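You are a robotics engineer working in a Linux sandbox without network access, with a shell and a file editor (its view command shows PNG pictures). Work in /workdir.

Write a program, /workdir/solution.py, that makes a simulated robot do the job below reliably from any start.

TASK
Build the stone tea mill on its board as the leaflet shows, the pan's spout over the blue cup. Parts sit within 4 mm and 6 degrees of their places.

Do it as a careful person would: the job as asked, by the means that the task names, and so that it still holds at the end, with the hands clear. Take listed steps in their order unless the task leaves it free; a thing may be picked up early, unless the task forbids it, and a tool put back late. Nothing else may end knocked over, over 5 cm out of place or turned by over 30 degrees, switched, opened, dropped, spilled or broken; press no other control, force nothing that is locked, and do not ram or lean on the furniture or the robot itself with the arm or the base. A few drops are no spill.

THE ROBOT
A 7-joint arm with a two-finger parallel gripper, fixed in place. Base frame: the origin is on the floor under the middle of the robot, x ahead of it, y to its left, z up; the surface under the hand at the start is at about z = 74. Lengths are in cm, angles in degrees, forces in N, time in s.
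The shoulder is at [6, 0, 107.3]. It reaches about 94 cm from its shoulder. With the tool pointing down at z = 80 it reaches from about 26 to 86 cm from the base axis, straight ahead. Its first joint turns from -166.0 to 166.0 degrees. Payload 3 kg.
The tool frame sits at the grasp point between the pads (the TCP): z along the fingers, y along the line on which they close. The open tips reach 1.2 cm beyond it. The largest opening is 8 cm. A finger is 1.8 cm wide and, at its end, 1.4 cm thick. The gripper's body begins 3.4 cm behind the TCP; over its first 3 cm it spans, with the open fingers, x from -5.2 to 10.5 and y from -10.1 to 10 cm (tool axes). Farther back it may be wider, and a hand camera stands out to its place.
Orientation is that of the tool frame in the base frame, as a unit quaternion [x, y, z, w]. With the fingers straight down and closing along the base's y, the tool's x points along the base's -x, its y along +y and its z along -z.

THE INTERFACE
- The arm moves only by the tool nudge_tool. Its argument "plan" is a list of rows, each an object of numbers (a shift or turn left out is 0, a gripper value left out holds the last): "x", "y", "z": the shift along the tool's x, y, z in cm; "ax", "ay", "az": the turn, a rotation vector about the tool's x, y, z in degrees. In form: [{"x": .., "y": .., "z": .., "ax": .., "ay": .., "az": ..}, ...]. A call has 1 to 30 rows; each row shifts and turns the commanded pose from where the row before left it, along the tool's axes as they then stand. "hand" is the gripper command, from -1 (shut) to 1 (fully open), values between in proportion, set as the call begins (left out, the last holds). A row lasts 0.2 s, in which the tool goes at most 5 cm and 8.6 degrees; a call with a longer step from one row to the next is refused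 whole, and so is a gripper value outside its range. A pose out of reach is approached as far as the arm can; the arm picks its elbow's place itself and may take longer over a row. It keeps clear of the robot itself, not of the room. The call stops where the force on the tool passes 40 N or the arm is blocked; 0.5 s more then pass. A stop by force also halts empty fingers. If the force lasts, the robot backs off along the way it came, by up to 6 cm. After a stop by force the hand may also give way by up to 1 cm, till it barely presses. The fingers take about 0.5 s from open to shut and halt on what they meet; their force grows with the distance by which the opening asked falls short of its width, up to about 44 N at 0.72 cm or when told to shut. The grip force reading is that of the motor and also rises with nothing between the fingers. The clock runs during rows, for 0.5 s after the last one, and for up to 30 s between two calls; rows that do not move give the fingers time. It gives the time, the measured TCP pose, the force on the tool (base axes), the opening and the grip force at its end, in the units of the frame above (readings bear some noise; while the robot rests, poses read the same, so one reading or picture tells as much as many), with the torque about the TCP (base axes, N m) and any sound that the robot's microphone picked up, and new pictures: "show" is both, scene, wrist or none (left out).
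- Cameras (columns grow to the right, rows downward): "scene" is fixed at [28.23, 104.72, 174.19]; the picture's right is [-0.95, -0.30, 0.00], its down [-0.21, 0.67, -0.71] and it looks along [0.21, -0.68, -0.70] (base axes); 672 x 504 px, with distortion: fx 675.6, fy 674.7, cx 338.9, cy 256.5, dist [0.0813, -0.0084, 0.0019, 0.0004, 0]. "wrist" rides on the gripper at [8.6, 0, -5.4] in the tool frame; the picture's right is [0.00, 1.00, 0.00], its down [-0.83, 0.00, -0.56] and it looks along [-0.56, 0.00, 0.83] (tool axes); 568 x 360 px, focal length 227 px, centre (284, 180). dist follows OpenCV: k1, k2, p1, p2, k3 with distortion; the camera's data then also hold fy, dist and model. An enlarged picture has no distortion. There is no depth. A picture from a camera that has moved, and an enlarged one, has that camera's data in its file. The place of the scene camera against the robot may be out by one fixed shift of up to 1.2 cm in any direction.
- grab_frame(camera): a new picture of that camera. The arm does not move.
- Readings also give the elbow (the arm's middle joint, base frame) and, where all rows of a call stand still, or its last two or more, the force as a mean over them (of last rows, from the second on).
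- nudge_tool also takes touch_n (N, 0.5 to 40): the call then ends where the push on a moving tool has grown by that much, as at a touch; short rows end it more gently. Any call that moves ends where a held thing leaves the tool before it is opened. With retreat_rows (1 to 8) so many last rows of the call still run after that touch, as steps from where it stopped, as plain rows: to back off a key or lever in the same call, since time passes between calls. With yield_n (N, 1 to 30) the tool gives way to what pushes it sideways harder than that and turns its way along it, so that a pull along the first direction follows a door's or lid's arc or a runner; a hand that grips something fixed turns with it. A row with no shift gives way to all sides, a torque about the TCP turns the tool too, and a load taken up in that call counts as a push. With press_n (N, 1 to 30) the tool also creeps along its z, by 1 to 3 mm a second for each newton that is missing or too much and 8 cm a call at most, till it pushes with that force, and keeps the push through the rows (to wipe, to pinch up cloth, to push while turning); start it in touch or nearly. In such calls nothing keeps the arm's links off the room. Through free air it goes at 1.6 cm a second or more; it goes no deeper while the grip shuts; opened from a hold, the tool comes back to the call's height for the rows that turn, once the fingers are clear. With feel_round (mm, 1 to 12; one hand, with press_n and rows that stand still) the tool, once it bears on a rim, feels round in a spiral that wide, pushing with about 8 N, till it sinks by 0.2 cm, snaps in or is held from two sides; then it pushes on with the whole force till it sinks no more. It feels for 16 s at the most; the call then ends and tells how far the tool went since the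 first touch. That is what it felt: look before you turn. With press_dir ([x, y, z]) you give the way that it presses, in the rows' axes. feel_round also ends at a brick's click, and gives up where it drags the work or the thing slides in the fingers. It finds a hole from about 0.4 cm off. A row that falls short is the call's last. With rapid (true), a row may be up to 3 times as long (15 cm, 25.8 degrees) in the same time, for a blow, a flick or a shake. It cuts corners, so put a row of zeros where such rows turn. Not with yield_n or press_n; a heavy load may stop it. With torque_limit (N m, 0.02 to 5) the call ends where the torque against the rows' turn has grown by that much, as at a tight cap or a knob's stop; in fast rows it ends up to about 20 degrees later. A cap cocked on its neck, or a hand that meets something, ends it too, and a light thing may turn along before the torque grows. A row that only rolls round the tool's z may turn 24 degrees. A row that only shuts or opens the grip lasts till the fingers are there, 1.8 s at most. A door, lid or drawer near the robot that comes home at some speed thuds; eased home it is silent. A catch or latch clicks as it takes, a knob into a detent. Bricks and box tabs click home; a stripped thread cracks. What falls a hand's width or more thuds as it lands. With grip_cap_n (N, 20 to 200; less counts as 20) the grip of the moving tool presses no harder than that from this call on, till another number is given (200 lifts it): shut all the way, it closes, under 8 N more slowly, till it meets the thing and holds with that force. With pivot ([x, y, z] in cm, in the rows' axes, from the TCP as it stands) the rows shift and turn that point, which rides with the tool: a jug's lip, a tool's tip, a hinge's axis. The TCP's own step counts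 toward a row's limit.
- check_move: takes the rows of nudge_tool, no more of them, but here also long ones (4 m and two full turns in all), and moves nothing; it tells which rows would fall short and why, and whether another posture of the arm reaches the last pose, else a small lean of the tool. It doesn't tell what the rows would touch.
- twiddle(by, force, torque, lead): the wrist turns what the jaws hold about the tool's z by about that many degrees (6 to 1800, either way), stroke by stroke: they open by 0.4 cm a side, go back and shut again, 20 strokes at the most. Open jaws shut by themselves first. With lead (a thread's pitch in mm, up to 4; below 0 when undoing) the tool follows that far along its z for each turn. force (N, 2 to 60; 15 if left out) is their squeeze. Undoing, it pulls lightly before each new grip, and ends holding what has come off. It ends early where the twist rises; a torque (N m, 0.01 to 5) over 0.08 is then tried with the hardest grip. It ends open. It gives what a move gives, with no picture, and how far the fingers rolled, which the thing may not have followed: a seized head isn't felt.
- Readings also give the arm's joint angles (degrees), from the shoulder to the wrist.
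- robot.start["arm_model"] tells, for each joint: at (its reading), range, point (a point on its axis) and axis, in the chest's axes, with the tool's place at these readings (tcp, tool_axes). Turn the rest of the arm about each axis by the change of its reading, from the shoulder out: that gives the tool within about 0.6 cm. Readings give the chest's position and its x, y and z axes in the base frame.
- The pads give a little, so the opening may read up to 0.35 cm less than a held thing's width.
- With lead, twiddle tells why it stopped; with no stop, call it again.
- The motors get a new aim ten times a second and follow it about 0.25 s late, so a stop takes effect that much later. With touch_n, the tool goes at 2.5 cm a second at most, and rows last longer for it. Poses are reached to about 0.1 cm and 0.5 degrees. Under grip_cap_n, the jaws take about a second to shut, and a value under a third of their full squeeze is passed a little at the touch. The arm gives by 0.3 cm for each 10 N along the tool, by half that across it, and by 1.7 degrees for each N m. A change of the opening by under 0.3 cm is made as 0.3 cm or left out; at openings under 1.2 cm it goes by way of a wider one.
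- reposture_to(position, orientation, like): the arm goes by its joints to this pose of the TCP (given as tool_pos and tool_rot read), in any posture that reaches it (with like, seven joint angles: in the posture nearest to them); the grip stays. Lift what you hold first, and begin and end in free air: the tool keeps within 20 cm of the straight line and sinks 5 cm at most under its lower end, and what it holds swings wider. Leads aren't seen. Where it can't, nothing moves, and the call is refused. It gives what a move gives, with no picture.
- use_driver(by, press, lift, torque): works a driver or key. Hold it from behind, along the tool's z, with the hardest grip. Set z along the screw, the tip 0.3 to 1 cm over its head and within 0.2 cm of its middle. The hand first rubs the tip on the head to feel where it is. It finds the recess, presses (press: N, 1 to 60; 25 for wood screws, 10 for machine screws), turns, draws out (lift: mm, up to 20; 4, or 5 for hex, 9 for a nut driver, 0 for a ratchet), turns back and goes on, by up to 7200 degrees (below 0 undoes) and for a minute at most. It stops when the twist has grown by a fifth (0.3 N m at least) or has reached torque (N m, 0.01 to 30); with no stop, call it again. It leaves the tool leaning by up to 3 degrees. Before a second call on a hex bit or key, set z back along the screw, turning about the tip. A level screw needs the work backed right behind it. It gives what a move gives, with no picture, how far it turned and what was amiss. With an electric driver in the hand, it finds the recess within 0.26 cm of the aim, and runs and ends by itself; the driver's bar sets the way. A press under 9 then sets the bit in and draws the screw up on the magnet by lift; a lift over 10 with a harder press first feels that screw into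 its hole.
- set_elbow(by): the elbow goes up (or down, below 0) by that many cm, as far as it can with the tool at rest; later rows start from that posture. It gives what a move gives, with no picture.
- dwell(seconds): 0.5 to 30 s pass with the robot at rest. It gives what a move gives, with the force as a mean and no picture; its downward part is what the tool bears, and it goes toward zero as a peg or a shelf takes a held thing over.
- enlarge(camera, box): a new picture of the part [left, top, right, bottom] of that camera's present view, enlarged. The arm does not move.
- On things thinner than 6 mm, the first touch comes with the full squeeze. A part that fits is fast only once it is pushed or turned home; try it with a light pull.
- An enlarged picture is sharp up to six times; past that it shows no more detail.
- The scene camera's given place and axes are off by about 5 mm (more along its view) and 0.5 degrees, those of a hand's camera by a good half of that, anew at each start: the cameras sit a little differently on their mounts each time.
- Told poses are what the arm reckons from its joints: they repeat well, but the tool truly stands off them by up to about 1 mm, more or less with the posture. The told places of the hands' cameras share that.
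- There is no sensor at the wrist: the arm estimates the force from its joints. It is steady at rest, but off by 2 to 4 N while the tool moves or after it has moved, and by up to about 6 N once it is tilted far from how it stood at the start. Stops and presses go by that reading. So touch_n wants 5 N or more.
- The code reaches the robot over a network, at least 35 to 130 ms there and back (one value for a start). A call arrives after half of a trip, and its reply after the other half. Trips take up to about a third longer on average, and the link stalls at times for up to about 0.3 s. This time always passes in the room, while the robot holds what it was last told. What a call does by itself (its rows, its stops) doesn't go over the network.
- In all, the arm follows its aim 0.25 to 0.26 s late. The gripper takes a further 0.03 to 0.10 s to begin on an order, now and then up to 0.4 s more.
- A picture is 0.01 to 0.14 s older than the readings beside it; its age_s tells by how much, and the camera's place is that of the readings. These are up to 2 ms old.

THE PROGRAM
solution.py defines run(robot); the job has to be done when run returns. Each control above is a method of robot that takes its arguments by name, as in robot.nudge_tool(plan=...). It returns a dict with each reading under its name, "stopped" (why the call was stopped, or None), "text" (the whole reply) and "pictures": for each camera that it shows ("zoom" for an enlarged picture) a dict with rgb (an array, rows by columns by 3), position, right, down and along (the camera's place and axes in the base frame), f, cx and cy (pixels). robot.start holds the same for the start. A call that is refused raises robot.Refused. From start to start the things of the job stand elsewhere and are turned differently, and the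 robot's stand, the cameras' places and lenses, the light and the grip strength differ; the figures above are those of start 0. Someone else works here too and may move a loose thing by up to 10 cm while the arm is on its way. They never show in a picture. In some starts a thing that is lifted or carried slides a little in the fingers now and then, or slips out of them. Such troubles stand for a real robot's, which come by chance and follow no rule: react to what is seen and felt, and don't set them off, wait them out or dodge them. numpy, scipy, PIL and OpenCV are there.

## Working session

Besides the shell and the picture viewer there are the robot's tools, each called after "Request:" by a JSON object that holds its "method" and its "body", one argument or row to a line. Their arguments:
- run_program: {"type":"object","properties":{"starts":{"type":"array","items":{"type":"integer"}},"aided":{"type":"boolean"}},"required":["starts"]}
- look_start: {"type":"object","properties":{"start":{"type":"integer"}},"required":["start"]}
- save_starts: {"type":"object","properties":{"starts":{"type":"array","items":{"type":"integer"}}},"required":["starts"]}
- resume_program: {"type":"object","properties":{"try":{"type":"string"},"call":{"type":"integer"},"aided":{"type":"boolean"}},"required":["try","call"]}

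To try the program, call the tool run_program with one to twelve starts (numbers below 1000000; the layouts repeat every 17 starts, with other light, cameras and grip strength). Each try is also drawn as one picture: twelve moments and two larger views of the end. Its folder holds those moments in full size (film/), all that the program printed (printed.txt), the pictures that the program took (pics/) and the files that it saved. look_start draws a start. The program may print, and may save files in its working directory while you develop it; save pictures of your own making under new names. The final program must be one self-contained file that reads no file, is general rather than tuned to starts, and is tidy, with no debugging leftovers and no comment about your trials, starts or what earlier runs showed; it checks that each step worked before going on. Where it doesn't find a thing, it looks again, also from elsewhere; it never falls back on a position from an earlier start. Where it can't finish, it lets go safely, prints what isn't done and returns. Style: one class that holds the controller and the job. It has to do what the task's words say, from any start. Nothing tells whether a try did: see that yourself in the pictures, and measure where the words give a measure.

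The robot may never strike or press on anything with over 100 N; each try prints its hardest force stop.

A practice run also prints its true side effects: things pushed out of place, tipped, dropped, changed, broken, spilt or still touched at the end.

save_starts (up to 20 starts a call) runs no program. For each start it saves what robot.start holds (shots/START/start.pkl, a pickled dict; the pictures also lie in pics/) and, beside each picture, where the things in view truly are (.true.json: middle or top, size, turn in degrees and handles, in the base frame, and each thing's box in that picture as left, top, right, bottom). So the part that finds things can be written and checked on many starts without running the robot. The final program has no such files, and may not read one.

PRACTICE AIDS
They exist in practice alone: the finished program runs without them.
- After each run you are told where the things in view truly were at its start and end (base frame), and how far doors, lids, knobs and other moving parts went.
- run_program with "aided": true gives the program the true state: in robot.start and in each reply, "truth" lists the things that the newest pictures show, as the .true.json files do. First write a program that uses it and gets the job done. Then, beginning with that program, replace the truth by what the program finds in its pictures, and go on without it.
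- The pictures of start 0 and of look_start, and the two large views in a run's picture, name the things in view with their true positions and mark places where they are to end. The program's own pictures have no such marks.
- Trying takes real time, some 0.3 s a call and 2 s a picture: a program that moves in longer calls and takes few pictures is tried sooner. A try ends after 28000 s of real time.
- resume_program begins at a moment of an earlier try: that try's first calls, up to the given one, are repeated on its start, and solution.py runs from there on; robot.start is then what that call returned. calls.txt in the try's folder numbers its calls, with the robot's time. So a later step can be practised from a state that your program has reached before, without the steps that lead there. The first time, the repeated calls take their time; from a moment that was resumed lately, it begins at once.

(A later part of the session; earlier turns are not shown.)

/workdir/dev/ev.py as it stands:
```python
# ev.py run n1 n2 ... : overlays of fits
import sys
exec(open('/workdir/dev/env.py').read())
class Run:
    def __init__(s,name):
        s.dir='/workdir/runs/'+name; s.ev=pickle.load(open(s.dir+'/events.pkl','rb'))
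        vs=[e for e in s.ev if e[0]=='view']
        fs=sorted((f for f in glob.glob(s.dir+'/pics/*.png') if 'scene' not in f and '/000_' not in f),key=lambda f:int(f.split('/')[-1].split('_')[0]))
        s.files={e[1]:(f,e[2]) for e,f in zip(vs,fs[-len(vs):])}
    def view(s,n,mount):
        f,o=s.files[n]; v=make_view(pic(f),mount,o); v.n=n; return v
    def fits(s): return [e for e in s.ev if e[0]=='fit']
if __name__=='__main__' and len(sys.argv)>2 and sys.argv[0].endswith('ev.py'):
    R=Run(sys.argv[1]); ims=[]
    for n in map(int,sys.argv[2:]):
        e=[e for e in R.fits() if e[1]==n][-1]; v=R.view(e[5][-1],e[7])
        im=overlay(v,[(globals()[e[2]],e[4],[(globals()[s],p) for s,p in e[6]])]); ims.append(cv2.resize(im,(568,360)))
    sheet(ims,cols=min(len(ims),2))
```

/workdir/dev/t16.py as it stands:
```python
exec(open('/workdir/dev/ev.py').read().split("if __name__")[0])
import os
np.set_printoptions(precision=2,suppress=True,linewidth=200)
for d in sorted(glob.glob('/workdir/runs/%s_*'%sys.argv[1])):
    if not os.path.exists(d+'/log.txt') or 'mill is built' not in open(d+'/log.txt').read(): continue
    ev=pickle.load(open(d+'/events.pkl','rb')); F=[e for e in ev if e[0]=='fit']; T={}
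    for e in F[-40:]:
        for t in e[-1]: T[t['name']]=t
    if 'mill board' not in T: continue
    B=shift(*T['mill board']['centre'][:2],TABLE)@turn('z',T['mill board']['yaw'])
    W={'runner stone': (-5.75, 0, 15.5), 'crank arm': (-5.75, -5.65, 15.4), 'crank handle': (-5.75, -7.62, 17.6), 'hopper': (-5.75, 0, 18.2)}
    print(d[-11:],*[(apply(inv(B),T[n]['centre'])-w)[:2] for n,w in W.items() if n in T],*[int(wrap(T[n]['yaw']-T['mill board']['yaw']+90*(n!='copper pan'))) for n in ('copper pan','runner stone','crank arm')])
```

```bash
cd /workdir && python dev/t16.py 032; grep -h VERDICT runs/032*/log.txt; grep askew runs/032*/log.txt | cut -c6-; sed -n '/work_on crank arm/,$p' runs/032_start50/log.txt | grep -v 'fit0\|check_move' | cut -c1-170 | head -150
```

```text
032_start43 [-0.05  0.2 ] [-0.05  0.25] [-0.05  0.12] [-0.15  0.3 ] -1 1 1
032_start49 [0.02 0.07] [0.02 0.06] [0.02 0.05] [0.02 0.07] 0 0 0
032_start50 [0.05 0.2 ] [ 0.05 -0.05] [-0.05 -0.18] [0.05 0.3 ] 0 -1 -1
032_start51 [0.05 0.2 ] [0.05 0.15] [0.05 0.02] [0.15 0.1 ] -1 0 0
032_start52 [-0.05 -0.  ] [-0.05 -0.01] [ 0.02 -0.09] [-0.05 -0.  ] 0 0 1
032_start53 [0.05 0.2 ] [-0.05  0.15] [-0.15  0.12] [0.05 0.1 ] 0 -1 -3
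032_start54 [-0.05  0.28] [-0.12  0.21] [-0.05  0.12] [-0.05  0.28] 1 -1 1
032_start55 [-0.05  0.14] [-0.05  0.13] [-0.05  0.12] [-0.12  0.07] 0 0 0
528  VERDICT 13 max 0.34 ['arm 0.27 y1 t2', 'hopper 0.34 y0 t0']
405  VERDICT 13 max 0.21 []
2090  VERDICT 13 max 0.30 ['arm 0.12 y-1 t3', 'handle 0.27 y0 t3', 'hopper 0.3 y0 t0']
414  VERDICT 13 max 0.21 []
448  VERDICT 13 max 0.22 []
447  VERDICT 13 max 0.28 ['arm 0.19 y-3 t2', 'handle 0.28 y0 t2']
676  VERDICT 13 max 0.29 ['runner 0.29 y-1 t0', 'arm 0.26 y1 t178', 'hopper 0.29 y0 t0']
488  VERDICT 13 max 0.24 []
032_start43/log.txt:432   askew 0.00 -0.1
032_start43/log.txt:526   askew 0.00 0.1
032_start49/log.txt:310   askew 0.06 -0.4
032_start49/log.txt:403   askew 0.00 0.7
032_start50/log.txt:316   askew 0.00 -0.7
032_start50/log.txt:2088   askew 0.19 0.8
032_start51/log.txt:319   askew 0.00 -0.9
032_start51/log.txt:412   askew 0.00 0.3
032_start52/log.txt:353   askew 0.00 0.8
032_start52/log.txt:446   askew 0.02 0.5
032_start53/log.txt:352   askew 0.00 -1.3
032_start53/log.txt:445   askew 0.00 0.9
032_start54/log.txt:577   askew 0.00 1.6
032_start54/log.txt:674   askew 0.00 1.0
032_start55/log.txt:392   askew 0.00 0.8
032_start55/log.txt:486   askew 0.00 0.3
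296  work_on crank arm t=346
296   grasp crank arm False t=346
298    nudge 1 {'hand': -0.1, 'grip_cap_n': 200} pos [51.58 17.26 95.12] F [-0.1  0.3 -0.9] w 3.66 0.1 
301    fit CRANK q 0.70 n 99 moved 0.22/0.3 lean 0.0 | vs truth [ 0.18  0.31 -0.01] yaw 0.4 tilt 0
302    nudge 4 {'touch_n': 8} pos [40.3   8.79 77.19] F [0.6 0.8 3.4] w 3.66 0.1 
303    nudge 3 {'touch_n': 8} pos [40.37  8.88 75.77] F [0.2 0.9 3.3] w 3.66 0.1 
304    fit CRANK q 0.58 n 91 moved 0.02/0.0 lean 0.0 | vs truth [ 0.2   0.31 -0.01] yaw 0.4 tilt 0
305    nudge 1 {'hand': -1.0, 'grip_cap_n': 200} pos [40.37  8.88 75.78] F [-0.2  1.   6.3] w 2.11 37.7 
305    hold (0, 0, 1.5) polar [ 15.  36.  76.  64.  -0. -31.] j1 17
307   fit CRANK q 0.72 n 82 moved 0.01/0.6 lean 0.2 | vs truth [0.18 0.29 0.04] yaw -0.2 tilt 0
307   insert crank arm t=358
310    fit CRANK q 0.58 n 82 moved 0.05/0.3 lean 0.1 | vs truth [0.37 0.05 0.05] yaw -0.2 tilt 1
311    fit RUNNER q 0.57 n 209 moved 0.15/0.2 lean 0.0 | vs truth [0.17 0.01 0.08] yaw 0.1 tilt 0
314    fit CRANK q 0.72 n 82 moved 0.00/0.1 lean 0.1 | vs truth [ 0.36  0.06 -0.01] yaw -0.1 tilt 1
315    nudge 4 {'touch_n': 6} pos [42.66 19.99 90.75] F [-0.5  1.6  2.1] w 2.11 37.7 
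316    nudge 10 {'touch_n': 6} pos [45.08 19.94 90.66] F [-1.7  1.4  0.3] w 2.11 37.5 
316   askew 0.00 -0.7
317   nudge 2 {'touch_n': 12} pos [45.13 20.05 90.66] F [-1.1  0.8 -0.1] w 2.11 38.0 
318   nudge 1 {'hand': -0.1, 'grip_cap_n': 200} pos [45.08 20.04 90.72] F [0.  0.7 2.2] w 3.63 0.1 
320   fit CRANK q 0.77 n 75 moved 0.24/2.0 lean 1.8 | vs truth [0.18 0.05 0.02] yaw -0.3 tilt 3
320  work_on crank handle t=373
320   grasp crank handle False t=373
360   make_room crank handle t=373
360    clear_away crank handle t=373
360     grasp crank handle True t=373
480    rake crank handle t=373
560  PRINT crank handle: the hand has no room
560  set_down t=373
560  review [70.31  7.02 76.8 ] t=373
632   fit BOARD q 0.00 n 0 moved 0.00/0.0 lean 0.0 | vs truth [0.14 0.05 0.  ] yaw 0.0 tilt 0
632   fit LEAFLET q 0.66 n 177 moved 0.09/0.1 lean 0.0 | vs truth [0.07 0.04 0.02] yaw 0.2 tilt 0
632   fit HOPPER q 0.68 n 301 moved 0.07/0.5 lean 0.5 | vs truth [ 0.18 -0.07 -0.  ] tilt 0
632   fit HANDLE q 0.65 n 202 moved 0.36/1.4 lean 1.4 | vs truth [ 0.31  0.01 -0.3 ] tilt 0
632   fit RUNNER q 0.00 n 0 moved 0.00/0.0 lean 0.0 | vs truth [0.07 0.01 0.08] yaw 0.7 tilt 0
632   fit PAN q 0.00 n 0 moved 0.00/0.0 lean 0.0 | vs truth [ 0.08  0.07 -0.05] yaw 0.1 tilt 0
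632   fit CUP q 0.00 n 0 moved 0.00/0.0 lean 0.0 | vs truth [ 0.12  0.09 -0.03] tilt 0
632   mounted 10 lost []
632  work_on crank handle t=453
632   grasp crank handle False t=453
672   make_room crank handle t=453
672    clear_away crank handle t=453
672     grasp crank handle True t=453
792    rake crank handle t=453
872  PRINT crank handle: the hand has no room
872  set_down t=453
872  review [70.51  7.01 76.5 ] t=453
944   fit BOARD q 0.00 n 0 moved 0.00/0.0 lean 0.0 | vs truth [0.14 0.05 0.  ] yaw 0.0 tilt 0
944   fit LEAFLET q 0.66 n 177 moved 0.09/0.0 lean 0.0 | vs truth [0.08 0.04 0.04] yaw 0.2 tilt 0
944   fit HOPPER q 0.68 n 300 moved 0.09/0.5 lean 0.5 | vs truth [ 0.14 -0.03  0.04] tilt 0
944   fit HANDLE q 0.65 n 200 moved 0.22/0.4 lean 1.1 | vs truth [ 0.42  0.03 -0.49] tilt 0
944   fit RUNNER q 0.00 n 0 moved 0.00/0.0 lean 0.0 | vs truth [0.07 0.01 0.08] yaw 0.7 tilt 0
944   fit PAN q 0.00 n 0 moved 0.00/0.0 lean 0.0 | vs truth [ 0.08  0.07 -0.05] yaw 0.1 tilt 0
944   fit CUP q 0.00 n 0 moved 0.00/0.0 lean 0.0 | vs truth [ 0.12  0.09 -0.03] tilt 0
944   mounted 10 lost []
944  work_on crank handle t=504
944   grasp crank handle False t=504
968   make_room crank handle t=504
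968    clear_away crank handle t=504
968     grasp crank handle True t=504
1088    rake crank handle t=504
1128  PRINT crank handle: the hand has no room
1128  set_down t=504
1128  review [70.62  7.03 76.32] t=504
1200   fit BOARD q 0.00 n 0 moved 0.00/0.0 lean 0.0 | vs truth [0.14 0.05 0.  ] yaw 0.0 tilt 0
1200   fit LEAFLET q 0.65 n 177 moved 0.10/0.0 lean 0.0 | vs truth [0.07 0.04 0.05] yaw 0.1 tilt 0
1200   fit HOPPER q 0.67 n 286 moved 0.09/0.2 lean 0.2 | vs truth [ 0.13 -0.01  0.07] tilt 0
1200   fit HANDLE q 0.65 n 198 moved 0.20/0.3 lean 0.8 | vs truth [ 0.51  0.03 -0.66] tilt 0
1200   fit RUNNER q 0.00 n 0 moved 0.00/0.0 lean 0.0 | vs truth [0.07 0.01 0.08] yaw 0.7 tilt 0
1200   fit PAN q 0.00 n 0 moved 0.00/0.0 lean 0.0 | vs truth [ 0.08  0.07 -0.05] yaw 0.1 tilt 0
1200   fit CUP q 0.00 n 0 moved 0.00/0.0 lean 0.0 | vs truth [ 0.12  0.09 -0.03] tilt 0
1200   mounted 10 lost []
1200  work_on crank handle t=541
1200   grasp crank handle False t=541
1224   make_room crank handle t=541
1224    clear_away crank handle t=541
1224     grasp crank handle True t=541
1384  PRINT crank handle: the hand has no room
1384  set_down t=541
1384  review [70.71  7.03 76.14] t=541
1456   fit BOARD q 0.00 n 0 moved 0.00/0.0 lean 0.0 | vs truth [0.14 0.05 0.  ] yaw 0.0 tilt 0
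1456   fit LEAFLET q 0.66 n 177 moved 0.11/0.0 lean 0.0 | vs truth [0.06 0.06 0.06] yaw 0.2 tilt 0
1456   fit HOPPER q 0.67 n 285 moved 0.06/0.1 lean 0.1 | vs truth [ 0.13 -0.01  0.05] tilt 0
1456   fit HANDLE q 0.63 n 202 moved 0.16/0.6 lean 0.3 | vs truth [ 0.59  0.06 -0.79] tilt 0
1456   fit RUNNER q 0.00 n 0 moved 0.00/0.0 lean 0.0 | vs truth [0.07 0.01 0.08] yaw 0.7 tilt 0
1456   fit PAN q 0.00 n 0 moved 0.00/0.0 lean 0.0 | vs truth [ 0.08  0.07 -0.05] yaw 0.1 tilt 0
1456   fit CUP q 0.00 n 0 moved 0.00/0.0 lean 0.0 | vs truth [ 0.12  0.09 -0.03] tilt 0
1456   mounted 10 lost []
1456  work_on crank handle t=578
1456   grasp crank handle False t=578
1478   make_room crank handle t=578
1478    clear_away crank handle t=578
1478     grasp crank handle True t=578
1598    rake crank handle t=578
1638  PRINT crank handle: the hand has no room
1638  set_down t=578
1638  review [70.79  7.06 76.01] t=578
1710   fit BOARD q 0.00 n 0 moved 0.00/0.0 lean 0.0 | vs truth [0.14 0.05 0.  ] yaw 0.0 tilt 0
1710   fit LEAFLET q 0.66 n 178 moved 0.09/0.0 lean 0.0 | vs truth [0.09 0.04 0.03] yaw 0.2 tilt 0
1710   fit HOPPER q 0.68 n 295 moved 0.10/0.4 lean 0.4 | vs truth [0.13 0.   0.08] tilt 0
1710   fit HANDLE q 0.66 n 200 moved 0.08/1.0 lean 0.8 | vs truth [ 0.65  0.05 -0.85] tilt 0
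1710   fit BED q 0.00 n 0 moved 0.00/0.0 lean 0.0 | vs truth [0.12 0.07 0.1 ] tilt 0
1710   fit PAN q 0.00 n 0 moved 0.00/0.0 lean 0.0 | vs truth [ 0.08  0.07 -0.05] yaw 0.1 tilt 0
1710   fit CUP q 0.00 n 0 moved 0.00/0.0 lean 0.0 | vs truth [ 0.12  0.09 -0.03] tilt 0
1710   mounted 10 lost []
1710  work_on crank handle t=616
1710   grasp crank handle False t=616
1732   make_room crank handle t=616
1732    clear_away crank handle t=616
1732     grasp crank handle True t=616
1852    rake crank handle t=616
1892  PRINT crank handle: the hand has no room
1892  set_down t=616
1892  review [70.85  7.05 75.95] t=616
1966   withdraw t=616
1968    nudge 30 {'touch_n': 15} pos [ 52.6    5.19 106.58] F [1.7 1.8 2. ] w 3.63 0.0 
1969    nudge 2 {'touch_n': 15} pos [ 52.14   5.18 106.75] F [1.9 1.5 2. ] w 3.63 0.0 
1970    joints [5.7, -14.8, 0.5, 135.1, 0.3, 59.7, -0.4]
1970   mounted 10 lost []
1970  work_on crank handle t=670
1970   grasp crank handle False t=670
1972    nudge 1 {'hand': -0.15, 'grip_cap_n': 200} pos [ 51.73   5.03 107.02] F [-0.3  0.7  1.2] w 3.32 0.1 
1975    fit HANDLE q 0.58 n 101 moved 0.59/2.4 lean 2.9 | vs truth [ 0.35 -0.13 -0.38] tilt 0
1976    nudge 2 {'touch_n': 8} pos [70.75  6.74 81.29] F [ 0.1 -0.5  1.7] w 3.32 0.0 
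1977    nudge 8 {'touch_n': 8} pos [70.5   6.72 77.33] F [ 0.3 -0.8  2.3] w 3.32 0.1 
1978    fit HANDLE q 0.78 n 100 moved 0.35/1.2 lean 1.7 | vs truth [ 0.19 -0.05 -0.08] tilt 0
1978  PRINT crank handle: it has moved
1978  set_down t=678
1978  review [70.85  7.05 75.95] t=678
1998   fit BOARD q 0.55 n 1615 moved 0.08/0.0 lean 0.0 | vs truth [ 0.1  -0.02  0.  ] yaw 0.0 tilt 0
1998   fit LEAFLET q 0.74 n 474 moved 0.10/0.1 lean 0.0 | vs truth [0.16 0.06 0.01] yaw 0.1 tilt 0
1998   fit HOPPER q 0.50 n 1127 moved 0.04/0.1 lean 0.1 | vs truth [ 0.13 -0.    0.03] tilt 0
1998   fit HANDLE q 0.60 n 1000 moved 0.04/4.7 lean 0.5 | vs truth [0.1  0.01 0.02] tilt 0
1998   fit RUNNER q 0.47 n 274 moved 0.16/0.5 lean 0.5 | vs truth [ 0.13  0.04 -0.  ] yaw 0.6 tilt 0
1998   fit PAN q 0.51 n 783 moved 0.13/0.4 lean 0.0 | vs truth [ 0.03  0.03 -0.17] yaw 0.4 tilt 0
1998   fit CUP q 0.55 n 839 moved 0.07/2.2 lean 0.5 | vs truth [ 0.08 -0.03  0.02] tilt 0
1998   mounted 10 lost []
1998  work_on crank handle t=694
1998   grasp crank handle False t=694
2000    nudge 1 {'hand': -0.15, 'grip_cap_n': 200} pos [75.63  3.64 96.17] F [-0.4 -0.1  0.8] w 3.32 0.1 
2003    fit HANDLE q 0.77 n 100 moved 0.02/0.0 lean 0.0 | vs truth [ 0.11 -0.02  0.01] tilt 0
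2004    nudge 3 {'touch_n': 8} pos [70.31  6.95 81.56] F [0.4 0.3 1.5] w 3.32 0.0 
2005    nudge 8 {'touch_n': 8} pos [70.19  6.91 77.83] F [0.6 0.2 2.7] w 3.32 0.1 
2006    fit HANDLE q 0.82 n 103 moved 0.02/0.0 lean 0.0 | vs truth [ 0.1   0.   -0.01] tilt 0
2007    nudge 1 {'hand': -1.0, 'grip_cap_n': 200} pos [70.19  6.91 77.84] F [0.5 0.1 2.8] w 1.83 38.2 
2007    hold (0, 0, 3.8) polar [  6.  65.  78. -42.  -0.  -0.] j1 21
2009   fit HANDLE q 0.75 n 103 moved 0.06/1.0 lean 1.0 | vs truth [ 0.15 -0.    0.04] tilt 1
2009   insert crank handle t=709
2012    fit HANDLE q 0.74 n 103 moved 0.04/0.3 lean 1.7 | vs truth [ 0.16  0.06 -0.03] tilt 2
2013    fit CRANK q 0.67 n 106 moved 0.10/1.2 lean 3.0 | vs truth [ 0.14  0.07 -0.03] yaw -0.4 tilt 3
2016    fit HANDLE q 0.76 n 103 moved 0.02/0.2 lean 2.8 | vs truth [ 0.15  0.07 -0.02] tilt 4
```

```bash
cd /workdir && awk '$1>=316 && $1<=640' runs/032_start50/log.txt | grep check_move | cut -c1-160 | awk '{$1="";print}' | sed 's/[0-9.]\+/N/g' | sort | uniq -c | sort -rn | head; awk '$1>=316 && $1<=326' runs/032_start50/log.txt | cut -c1-200; sed -n '318,323p;575,600p' runs/032_start50/calls.txt | cut -c1-400; ls runs/032_start50 | head -40
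```

```text
    102  check_move row N, N, N, N, N, N, N, N (row N: joint N, N at its end (N is at the shoulder); short by N cm an
     24  check_move row N, N, N, N, N, N, N, N, N (row N: joint N, N at its end (N is at the shoulder); short by N c
     19  check_move row N, N, N, N, N, N, N, N, N, N, N, N, N (row N: joint N, N at its end (N is at the shoulder)
     18  check_move row N, N, N, N, N, N, N, N, N, N (row N: joint N, N at its end (N is at the shoulder); short by N
     13  check_move row N, N, N, N, N, N, N (row N: joint N, N at its end (N is at the shoulder); short by N cm and N
     11  check_move row N, N, N, N, N, N, N, N, N (row N: joint N, N at its end (N is at the shoulder); short by N
     10  check_move row N, N, N, N, N, N (row N: joint N, N at its end (N is at the shoulder); short by N cm and N
      9  check_move row N, N, N, N, N, N, N, N, N (row N: joint N, N at its end (N is at the shoulder); short by N cm
      9  check_move row N, N, N, N, N, N, N, N (row N: joint N, N at its end (N is at the shoulder); short by N cm a
      8  check_move row N, N, N, N, N (row N: joint N, N at its end (N is at the shoulder); short by N cm and N degr
316    nudge 10 {'touch_n': 6} pos [45.08 19.94 90.66] F [-1.7  1.4  0.3] w 2.11 37.5 
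316   askew 0.00 -0.7
317   nudge 2 {'touch_n': 12} pos [45.13 20.05 90.66] F [-1.1  0.8 -0.1] w 2.11 38.0 
318   nudge 1 {'hand': -0.1, 'grip_cap_n': 200} pos [45.08 20.04 90.72] F [0.  0.7 2.2] w 3.63 0.1 
320   fit0 CRANK q 0.77 n 75 moved 0.24/2.0 lean 1.8 | vs truth [0.18 0.05 0.02] yaw -0.3 tilt 3
320   fit CRANK q 0.77 n 75 moved 0.24/2.0 lean 1.8 | vs truth [0.18 0.05 0.02] yaw -0.3 tilt 3
320  work_on crank handle t=373
320   grasp crank handle False t=373
321    check_move row 3, 4, 5, 6, 7, 8, 9, 10, 11, 12, 13, 14, 15 (row 3: joint 5, 6 at its end (1 is at the shoulder)
322    check_move row 3, 4, 5, 6, 7, 8, 9, 10, 11, 12, 13, 14, 15 (row 3: joint 5, 6 at its end (1 is at the shoulder)
323    check_move row 3, 4, 5, 6, 7, 8, 9, 10, 11, 12, 13, 14, 15 (row 3: joint 5, 6 at its end (1 is at the shoulder)
324    check_move row 3, 4, 5, 6, 7, 8, 9, 10, 11, 12, 13, 14, 15 (row 3: joint 5, 6 at its end (1 is at the shoulder)
325    check_move row 3, 4, 5, 6, 7, 8, 9, 10, 11, 12, 13, 14, 15 (row 3: joint 5, 6 at its end (1 is at the shoulder)
326    check_move row 3, 4, 5, 6, 7, 8, 9, 10, 11, 12, 13, 14, 15 (row 3: joint 5, 6 at its end (1 is at the shoulder)
318 371.8 s nudge_tool
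319 373.4 s nudge_tool
320 373.5 s enlarge
321 374.4 s check_move
322 374.7 s check_move
323 374.9 s check_move
575 445.2 s check_move
576 445.4 s check_move
577 445.6 s check_move
578 445.9 s check_move
579 446.1 s check_move
580 446.3 s check_move
581 446.5 s check_move
582 446.8 s check_move
583 447.0 s check_move
584 447.3 s check_move
585 447.5 s check_move
586 447.8 s check_move
587 448.0 s check_move
588 448.2 s check_move
589 448.5 s check_move
590 448.7 s check_move
591 448.9 s check_move
592 449.1 s check_move
593 449.4 s check_move
594 449.6 s check_move
595 449.8 s check_move
596 450.0 s check_move
597 450.2 s check_move
598 450.4 s check_move
599 450.7 s check_move
600 453.4 s nudge_tool
calls.txt
events.pkl
film
film.png
log.txt
pics
printed.txt
solution.py
state_0079.pkl
state_0102.pkl
state_0125.pkl
state_0148.pkl
state_0171.pkl
state_0194.pkl
state_0218.pkl
state_0241.pkl
state_0264.pkl
state_0296.pkl
state_0320.pkl
state_0632.pkl
state_0944.pkl
state_1200.pkl
state_1456.pkl
state_1710.pkl
state_1970.pkl
state_1998.pkl
state_2021.pkl
state_2045.pkl
state_2068.pkl
```

```bash
cd /workdir && cat src/f_room.py
```

```text
# ---------------------------------------------------------------- room to move

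CELL, MARGINS, FLOOR = 0.25, (0.15, 0.5, 1.0, 1.6, 2.4), TABLE + 0.25


def to_polar(tool):
    """A tool pose as bearing, radius, height, turn against the arm and lean."""
    arm, upright = tool[:2, 3] - SHOULDER[:2], tool @ DOWN
    yaw = yaw_of(upright)
    lean = to_twist(turn('z', -yaw) @ upright)[3:5]
    return np.r_[heading(arm), np.hypot(*arm), tool[2, 3], wrap(yaw - heading(arm), -135), lean]


def from_polar(v):
    return (shift(*SHOULDER[:2]) @ turn('z', v[0]) @ shift(v[1], 0, v[2]) @ turn('z', v[3])
            @ from_twist([0, 0, 0, *v[4:], 0]) @ DOWN)


def paced(path, step):
    """Poses along a line of polar poses, at most a step apart and slow at both ends."""
    poses = [from_polar(v) for v in path]
    spent = np.cumsum([0] + [max(way / step, angle / 7.5) + 1e-6
                             for way, angle in map(apart, poses, poses[1:])])
    rows = np.arange(1, np.ceil(spent[-1]) + 3)
    done = np.cumsum(np.minimum(3, np.minimum(rows, rows[::-1])))
    return [from_polar([np.interp(mark, spent, column) for column in np.transpose(path)])
            for mark in done / done[-1] * spent[-1] if spent[-1] > 0.01]


def lane(start, end, cost):
    """The line between two polar poses that swerves so as to gather the least of a cost."""
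    scale = np.array([np.radians(start[1] + end[1]) / 2, 1])
    way, straight = (end - start)[:2] * scale, np.linspace(start, end, 21)
    side, offsets = np.r_[unit(way)[::-1] * (-1, 1) / scale, 0, 0, 0, 0], np.arange(-24.0, 25, 3)
    jumps = np.abs(offsets - offsets[:, None])
    lengths = np.where(jumps < 7, np.hypot(jumps, np.linalg.norm(way) / 20), np.inf)
    total, tracks = np.where(offsets == 0, 0, np.inf), offsets[:, None]
    for stage in straight[1:]:
        options = total + lengths * [[cost(stage + offset * side)] for offset in offsets]
        total, tracks = options.min(1), np.c_[tracks[options.argmin(1)], offsets]
    track = np.r_[0, np.convolve(tracks[offsets == 0][0], (0.25, 0.5, 0.25), 'valid'), 0]
    path = straight + track[:, None] * side
    return np.vstack([*(np.linspace(a, b, 3, False) for a, b in zip(path, path[1:])), end])


def rows_along(poses):
    return [dict(zip(('x', 'y', 'z', 'ax', 'ay', 'az'), to_twist(inv(a) @ b).tolist()))
            for a, b in zip(poses, poses[1:])]


def wrist_of(tool):
    """The frame of the arm's wrist, which sits behind the hand and towards the elbow."""
    up, flange = -tool[:3, 2], apply(tool, (0, 0, -20.7))
    towards = flange - SHOULDER - (0, 0, 25)
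    out = unit(towards - up * (towards @ up))
    return frame(np.column_stack([out, np.cross(up, out), up]), flange - 8.8 * out)


def stretch_of(tool):
    return np.linalg.norm(wrist_of(tool)[:3, 3] - SHOULDER)


def within_reach(tool):
    arm = tool[:2, 3] - SHOULDER[:2]
    return (tool[2, 2] < -0.15
            and YAW_RANGE[0] < wrap(yaw_of(tool @ DOWN) - heading(arm), -135) < YAW_RANGE[1]
            and REACH[0] < stretch_of(tool) < REACH[1])


def cells(pts):
    return tuple(np.clip(pts[:, :2] / CELL + 480.5, 0, 959).astype(int).T)


def height_map(things):
    heights = np.zeros((960, 960), np.float32)
    for shape, pose in things:
        pts = apply(pose, skin_of(shape))
        np.maximum.at(heights, cells(pts), pts[:, 2])
    return heights


def lies_on(upper, lower):
    """Whether the thing in one height map is over that in another."""
    both = np.nonzero(upper * lower)
    return np.sign(upper[both] - lower[both]).sum() > 8


def make_relief(things):
    """A map of the heights of some things, with a layer grown by each of the margins."""
    heights, layers = height_map(things), []
    for margin in MARGINS:
        disc = cv2.getStructuringElement(cv2.MORPH_ELLIPSE, (2 * round(margin / CELL) + 1,) * 2)
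        layers.append(np.maximum(cv2.dilate(heights, disc) + margin, FLOOR))
    return np.dstack(layers)


def room_in(relief, level):
    """A map of the distances to the nearest thing that rises over a level."""
    return CELL * cv2.distanceTransform(np.uint8(relief[..., 0] <= level), cv2.DIST_L2, 5)


def shortfall(relief, tool, load):
    """How far the hand, with more points in its frame, must rise to keep each margin."""
    pts = np.vstack([apply(tool, np.vstack([BODY_POINTS, load])),
                     apply(wrist_of(tool), WRIST_POINTS)])
    return (relief[cells(pts)] - pts[:, 2:]).max(0)


def rate(relief, tool, load, play=0):
    """A pose of the tool, raised by up to some play, with a cost for being cramped or awkward."""
    if not within_reach(tool):
        return Record(cost=np.inf, tool=tool)
    short, polar = shortfall(relief, tool, load), to_polar(tool)
    lift = max(short[0], 0)
    cost = ((short > lift) @ (0, 8, 3, 1, 0.3) + 3 * lift + max(REACH[0] + 4 - stretch_of(tool), 0)
            + np.hypot(*polar[4:]) / 7 + ((polar[3] - 30) / 150) ** 2)
    return Record(cost=np.inf if lift > play else cost, tool=shift(z=lift) @ tool)


def cheapest(options):
    """The options that can be had, by their cost."""
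    return sorted((option for option in options if option.cost < np.inf), key=attrgetter('cost'))


def way_out(pose):
    """The direction in which the fingers come off a part: along it if it stands, else up."""
    return pose[:3, 2] * np.sign(pose[2, 2]) if abs(pose[2, 2]) > 0.7 else np.array([0, 0, 1.0])


def clear_of(shape, pose, tool):
    """A tool pose drawn back till the fingers are off a part."""
    way = way_out(pose)
    top = (apply(pose, skin_of(shape)) @ way).max()
    return shift(*way * (top - tool[:3, 3] @ way + 2)) @ tool


def grips_of(part, hold, pose):
    """Poses of the tool in a part's frame that come from above and keep the hand off it."""
    way, hand = way_out(pose), np.vstack([hold.load[::3], BODY_POINTS[BODY_POINTS[:, 2] > -7]])
    endwise = hold.line == 'z'
    for spin, flip in product(hold.spins, (0, 180) if part.faces == 1 or endwise else (0,)):
        level = turn('z', spin) @ shift(*hold.at) @ hold.axes @ turn('z', flip)
        slant = abs((pose @ level)[:3, 1] @ way)
        if slant < (0.5 if len(hold.spins) == 1 else 0.15 if endwise else 0.09):
            for pitch in [0] if endwise else range(-180, 180, 10):
                grip = level @ turn('y', pitch) @ DOWN
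                if ((pose @ grip)[2, 2] < -0.45
                        and outside_shape(part.shape, apply(grip, hand)).min() > 0.05):
                    yield grip


def rests_of(part, hold, grip):
    """Poses in which a gripped part may be put on the table, each with a cost for its lean."""
    if hold.line == 'z':
        return [Record(cost=60, pose=resting(part.shape, DOWN @ inv(grip)))]
    level = turn('z', 90 - heading(grip[:2, 1])) @ shift(*-part.shape.middle)
    return [Record(cost=25 + abs(lean) / 3, pose=resting(part.shape, turn('y', lean) @ level))
            for lean in {side * lean for lean in hold.leans for side in (-1, 1)} - {-180}]
```

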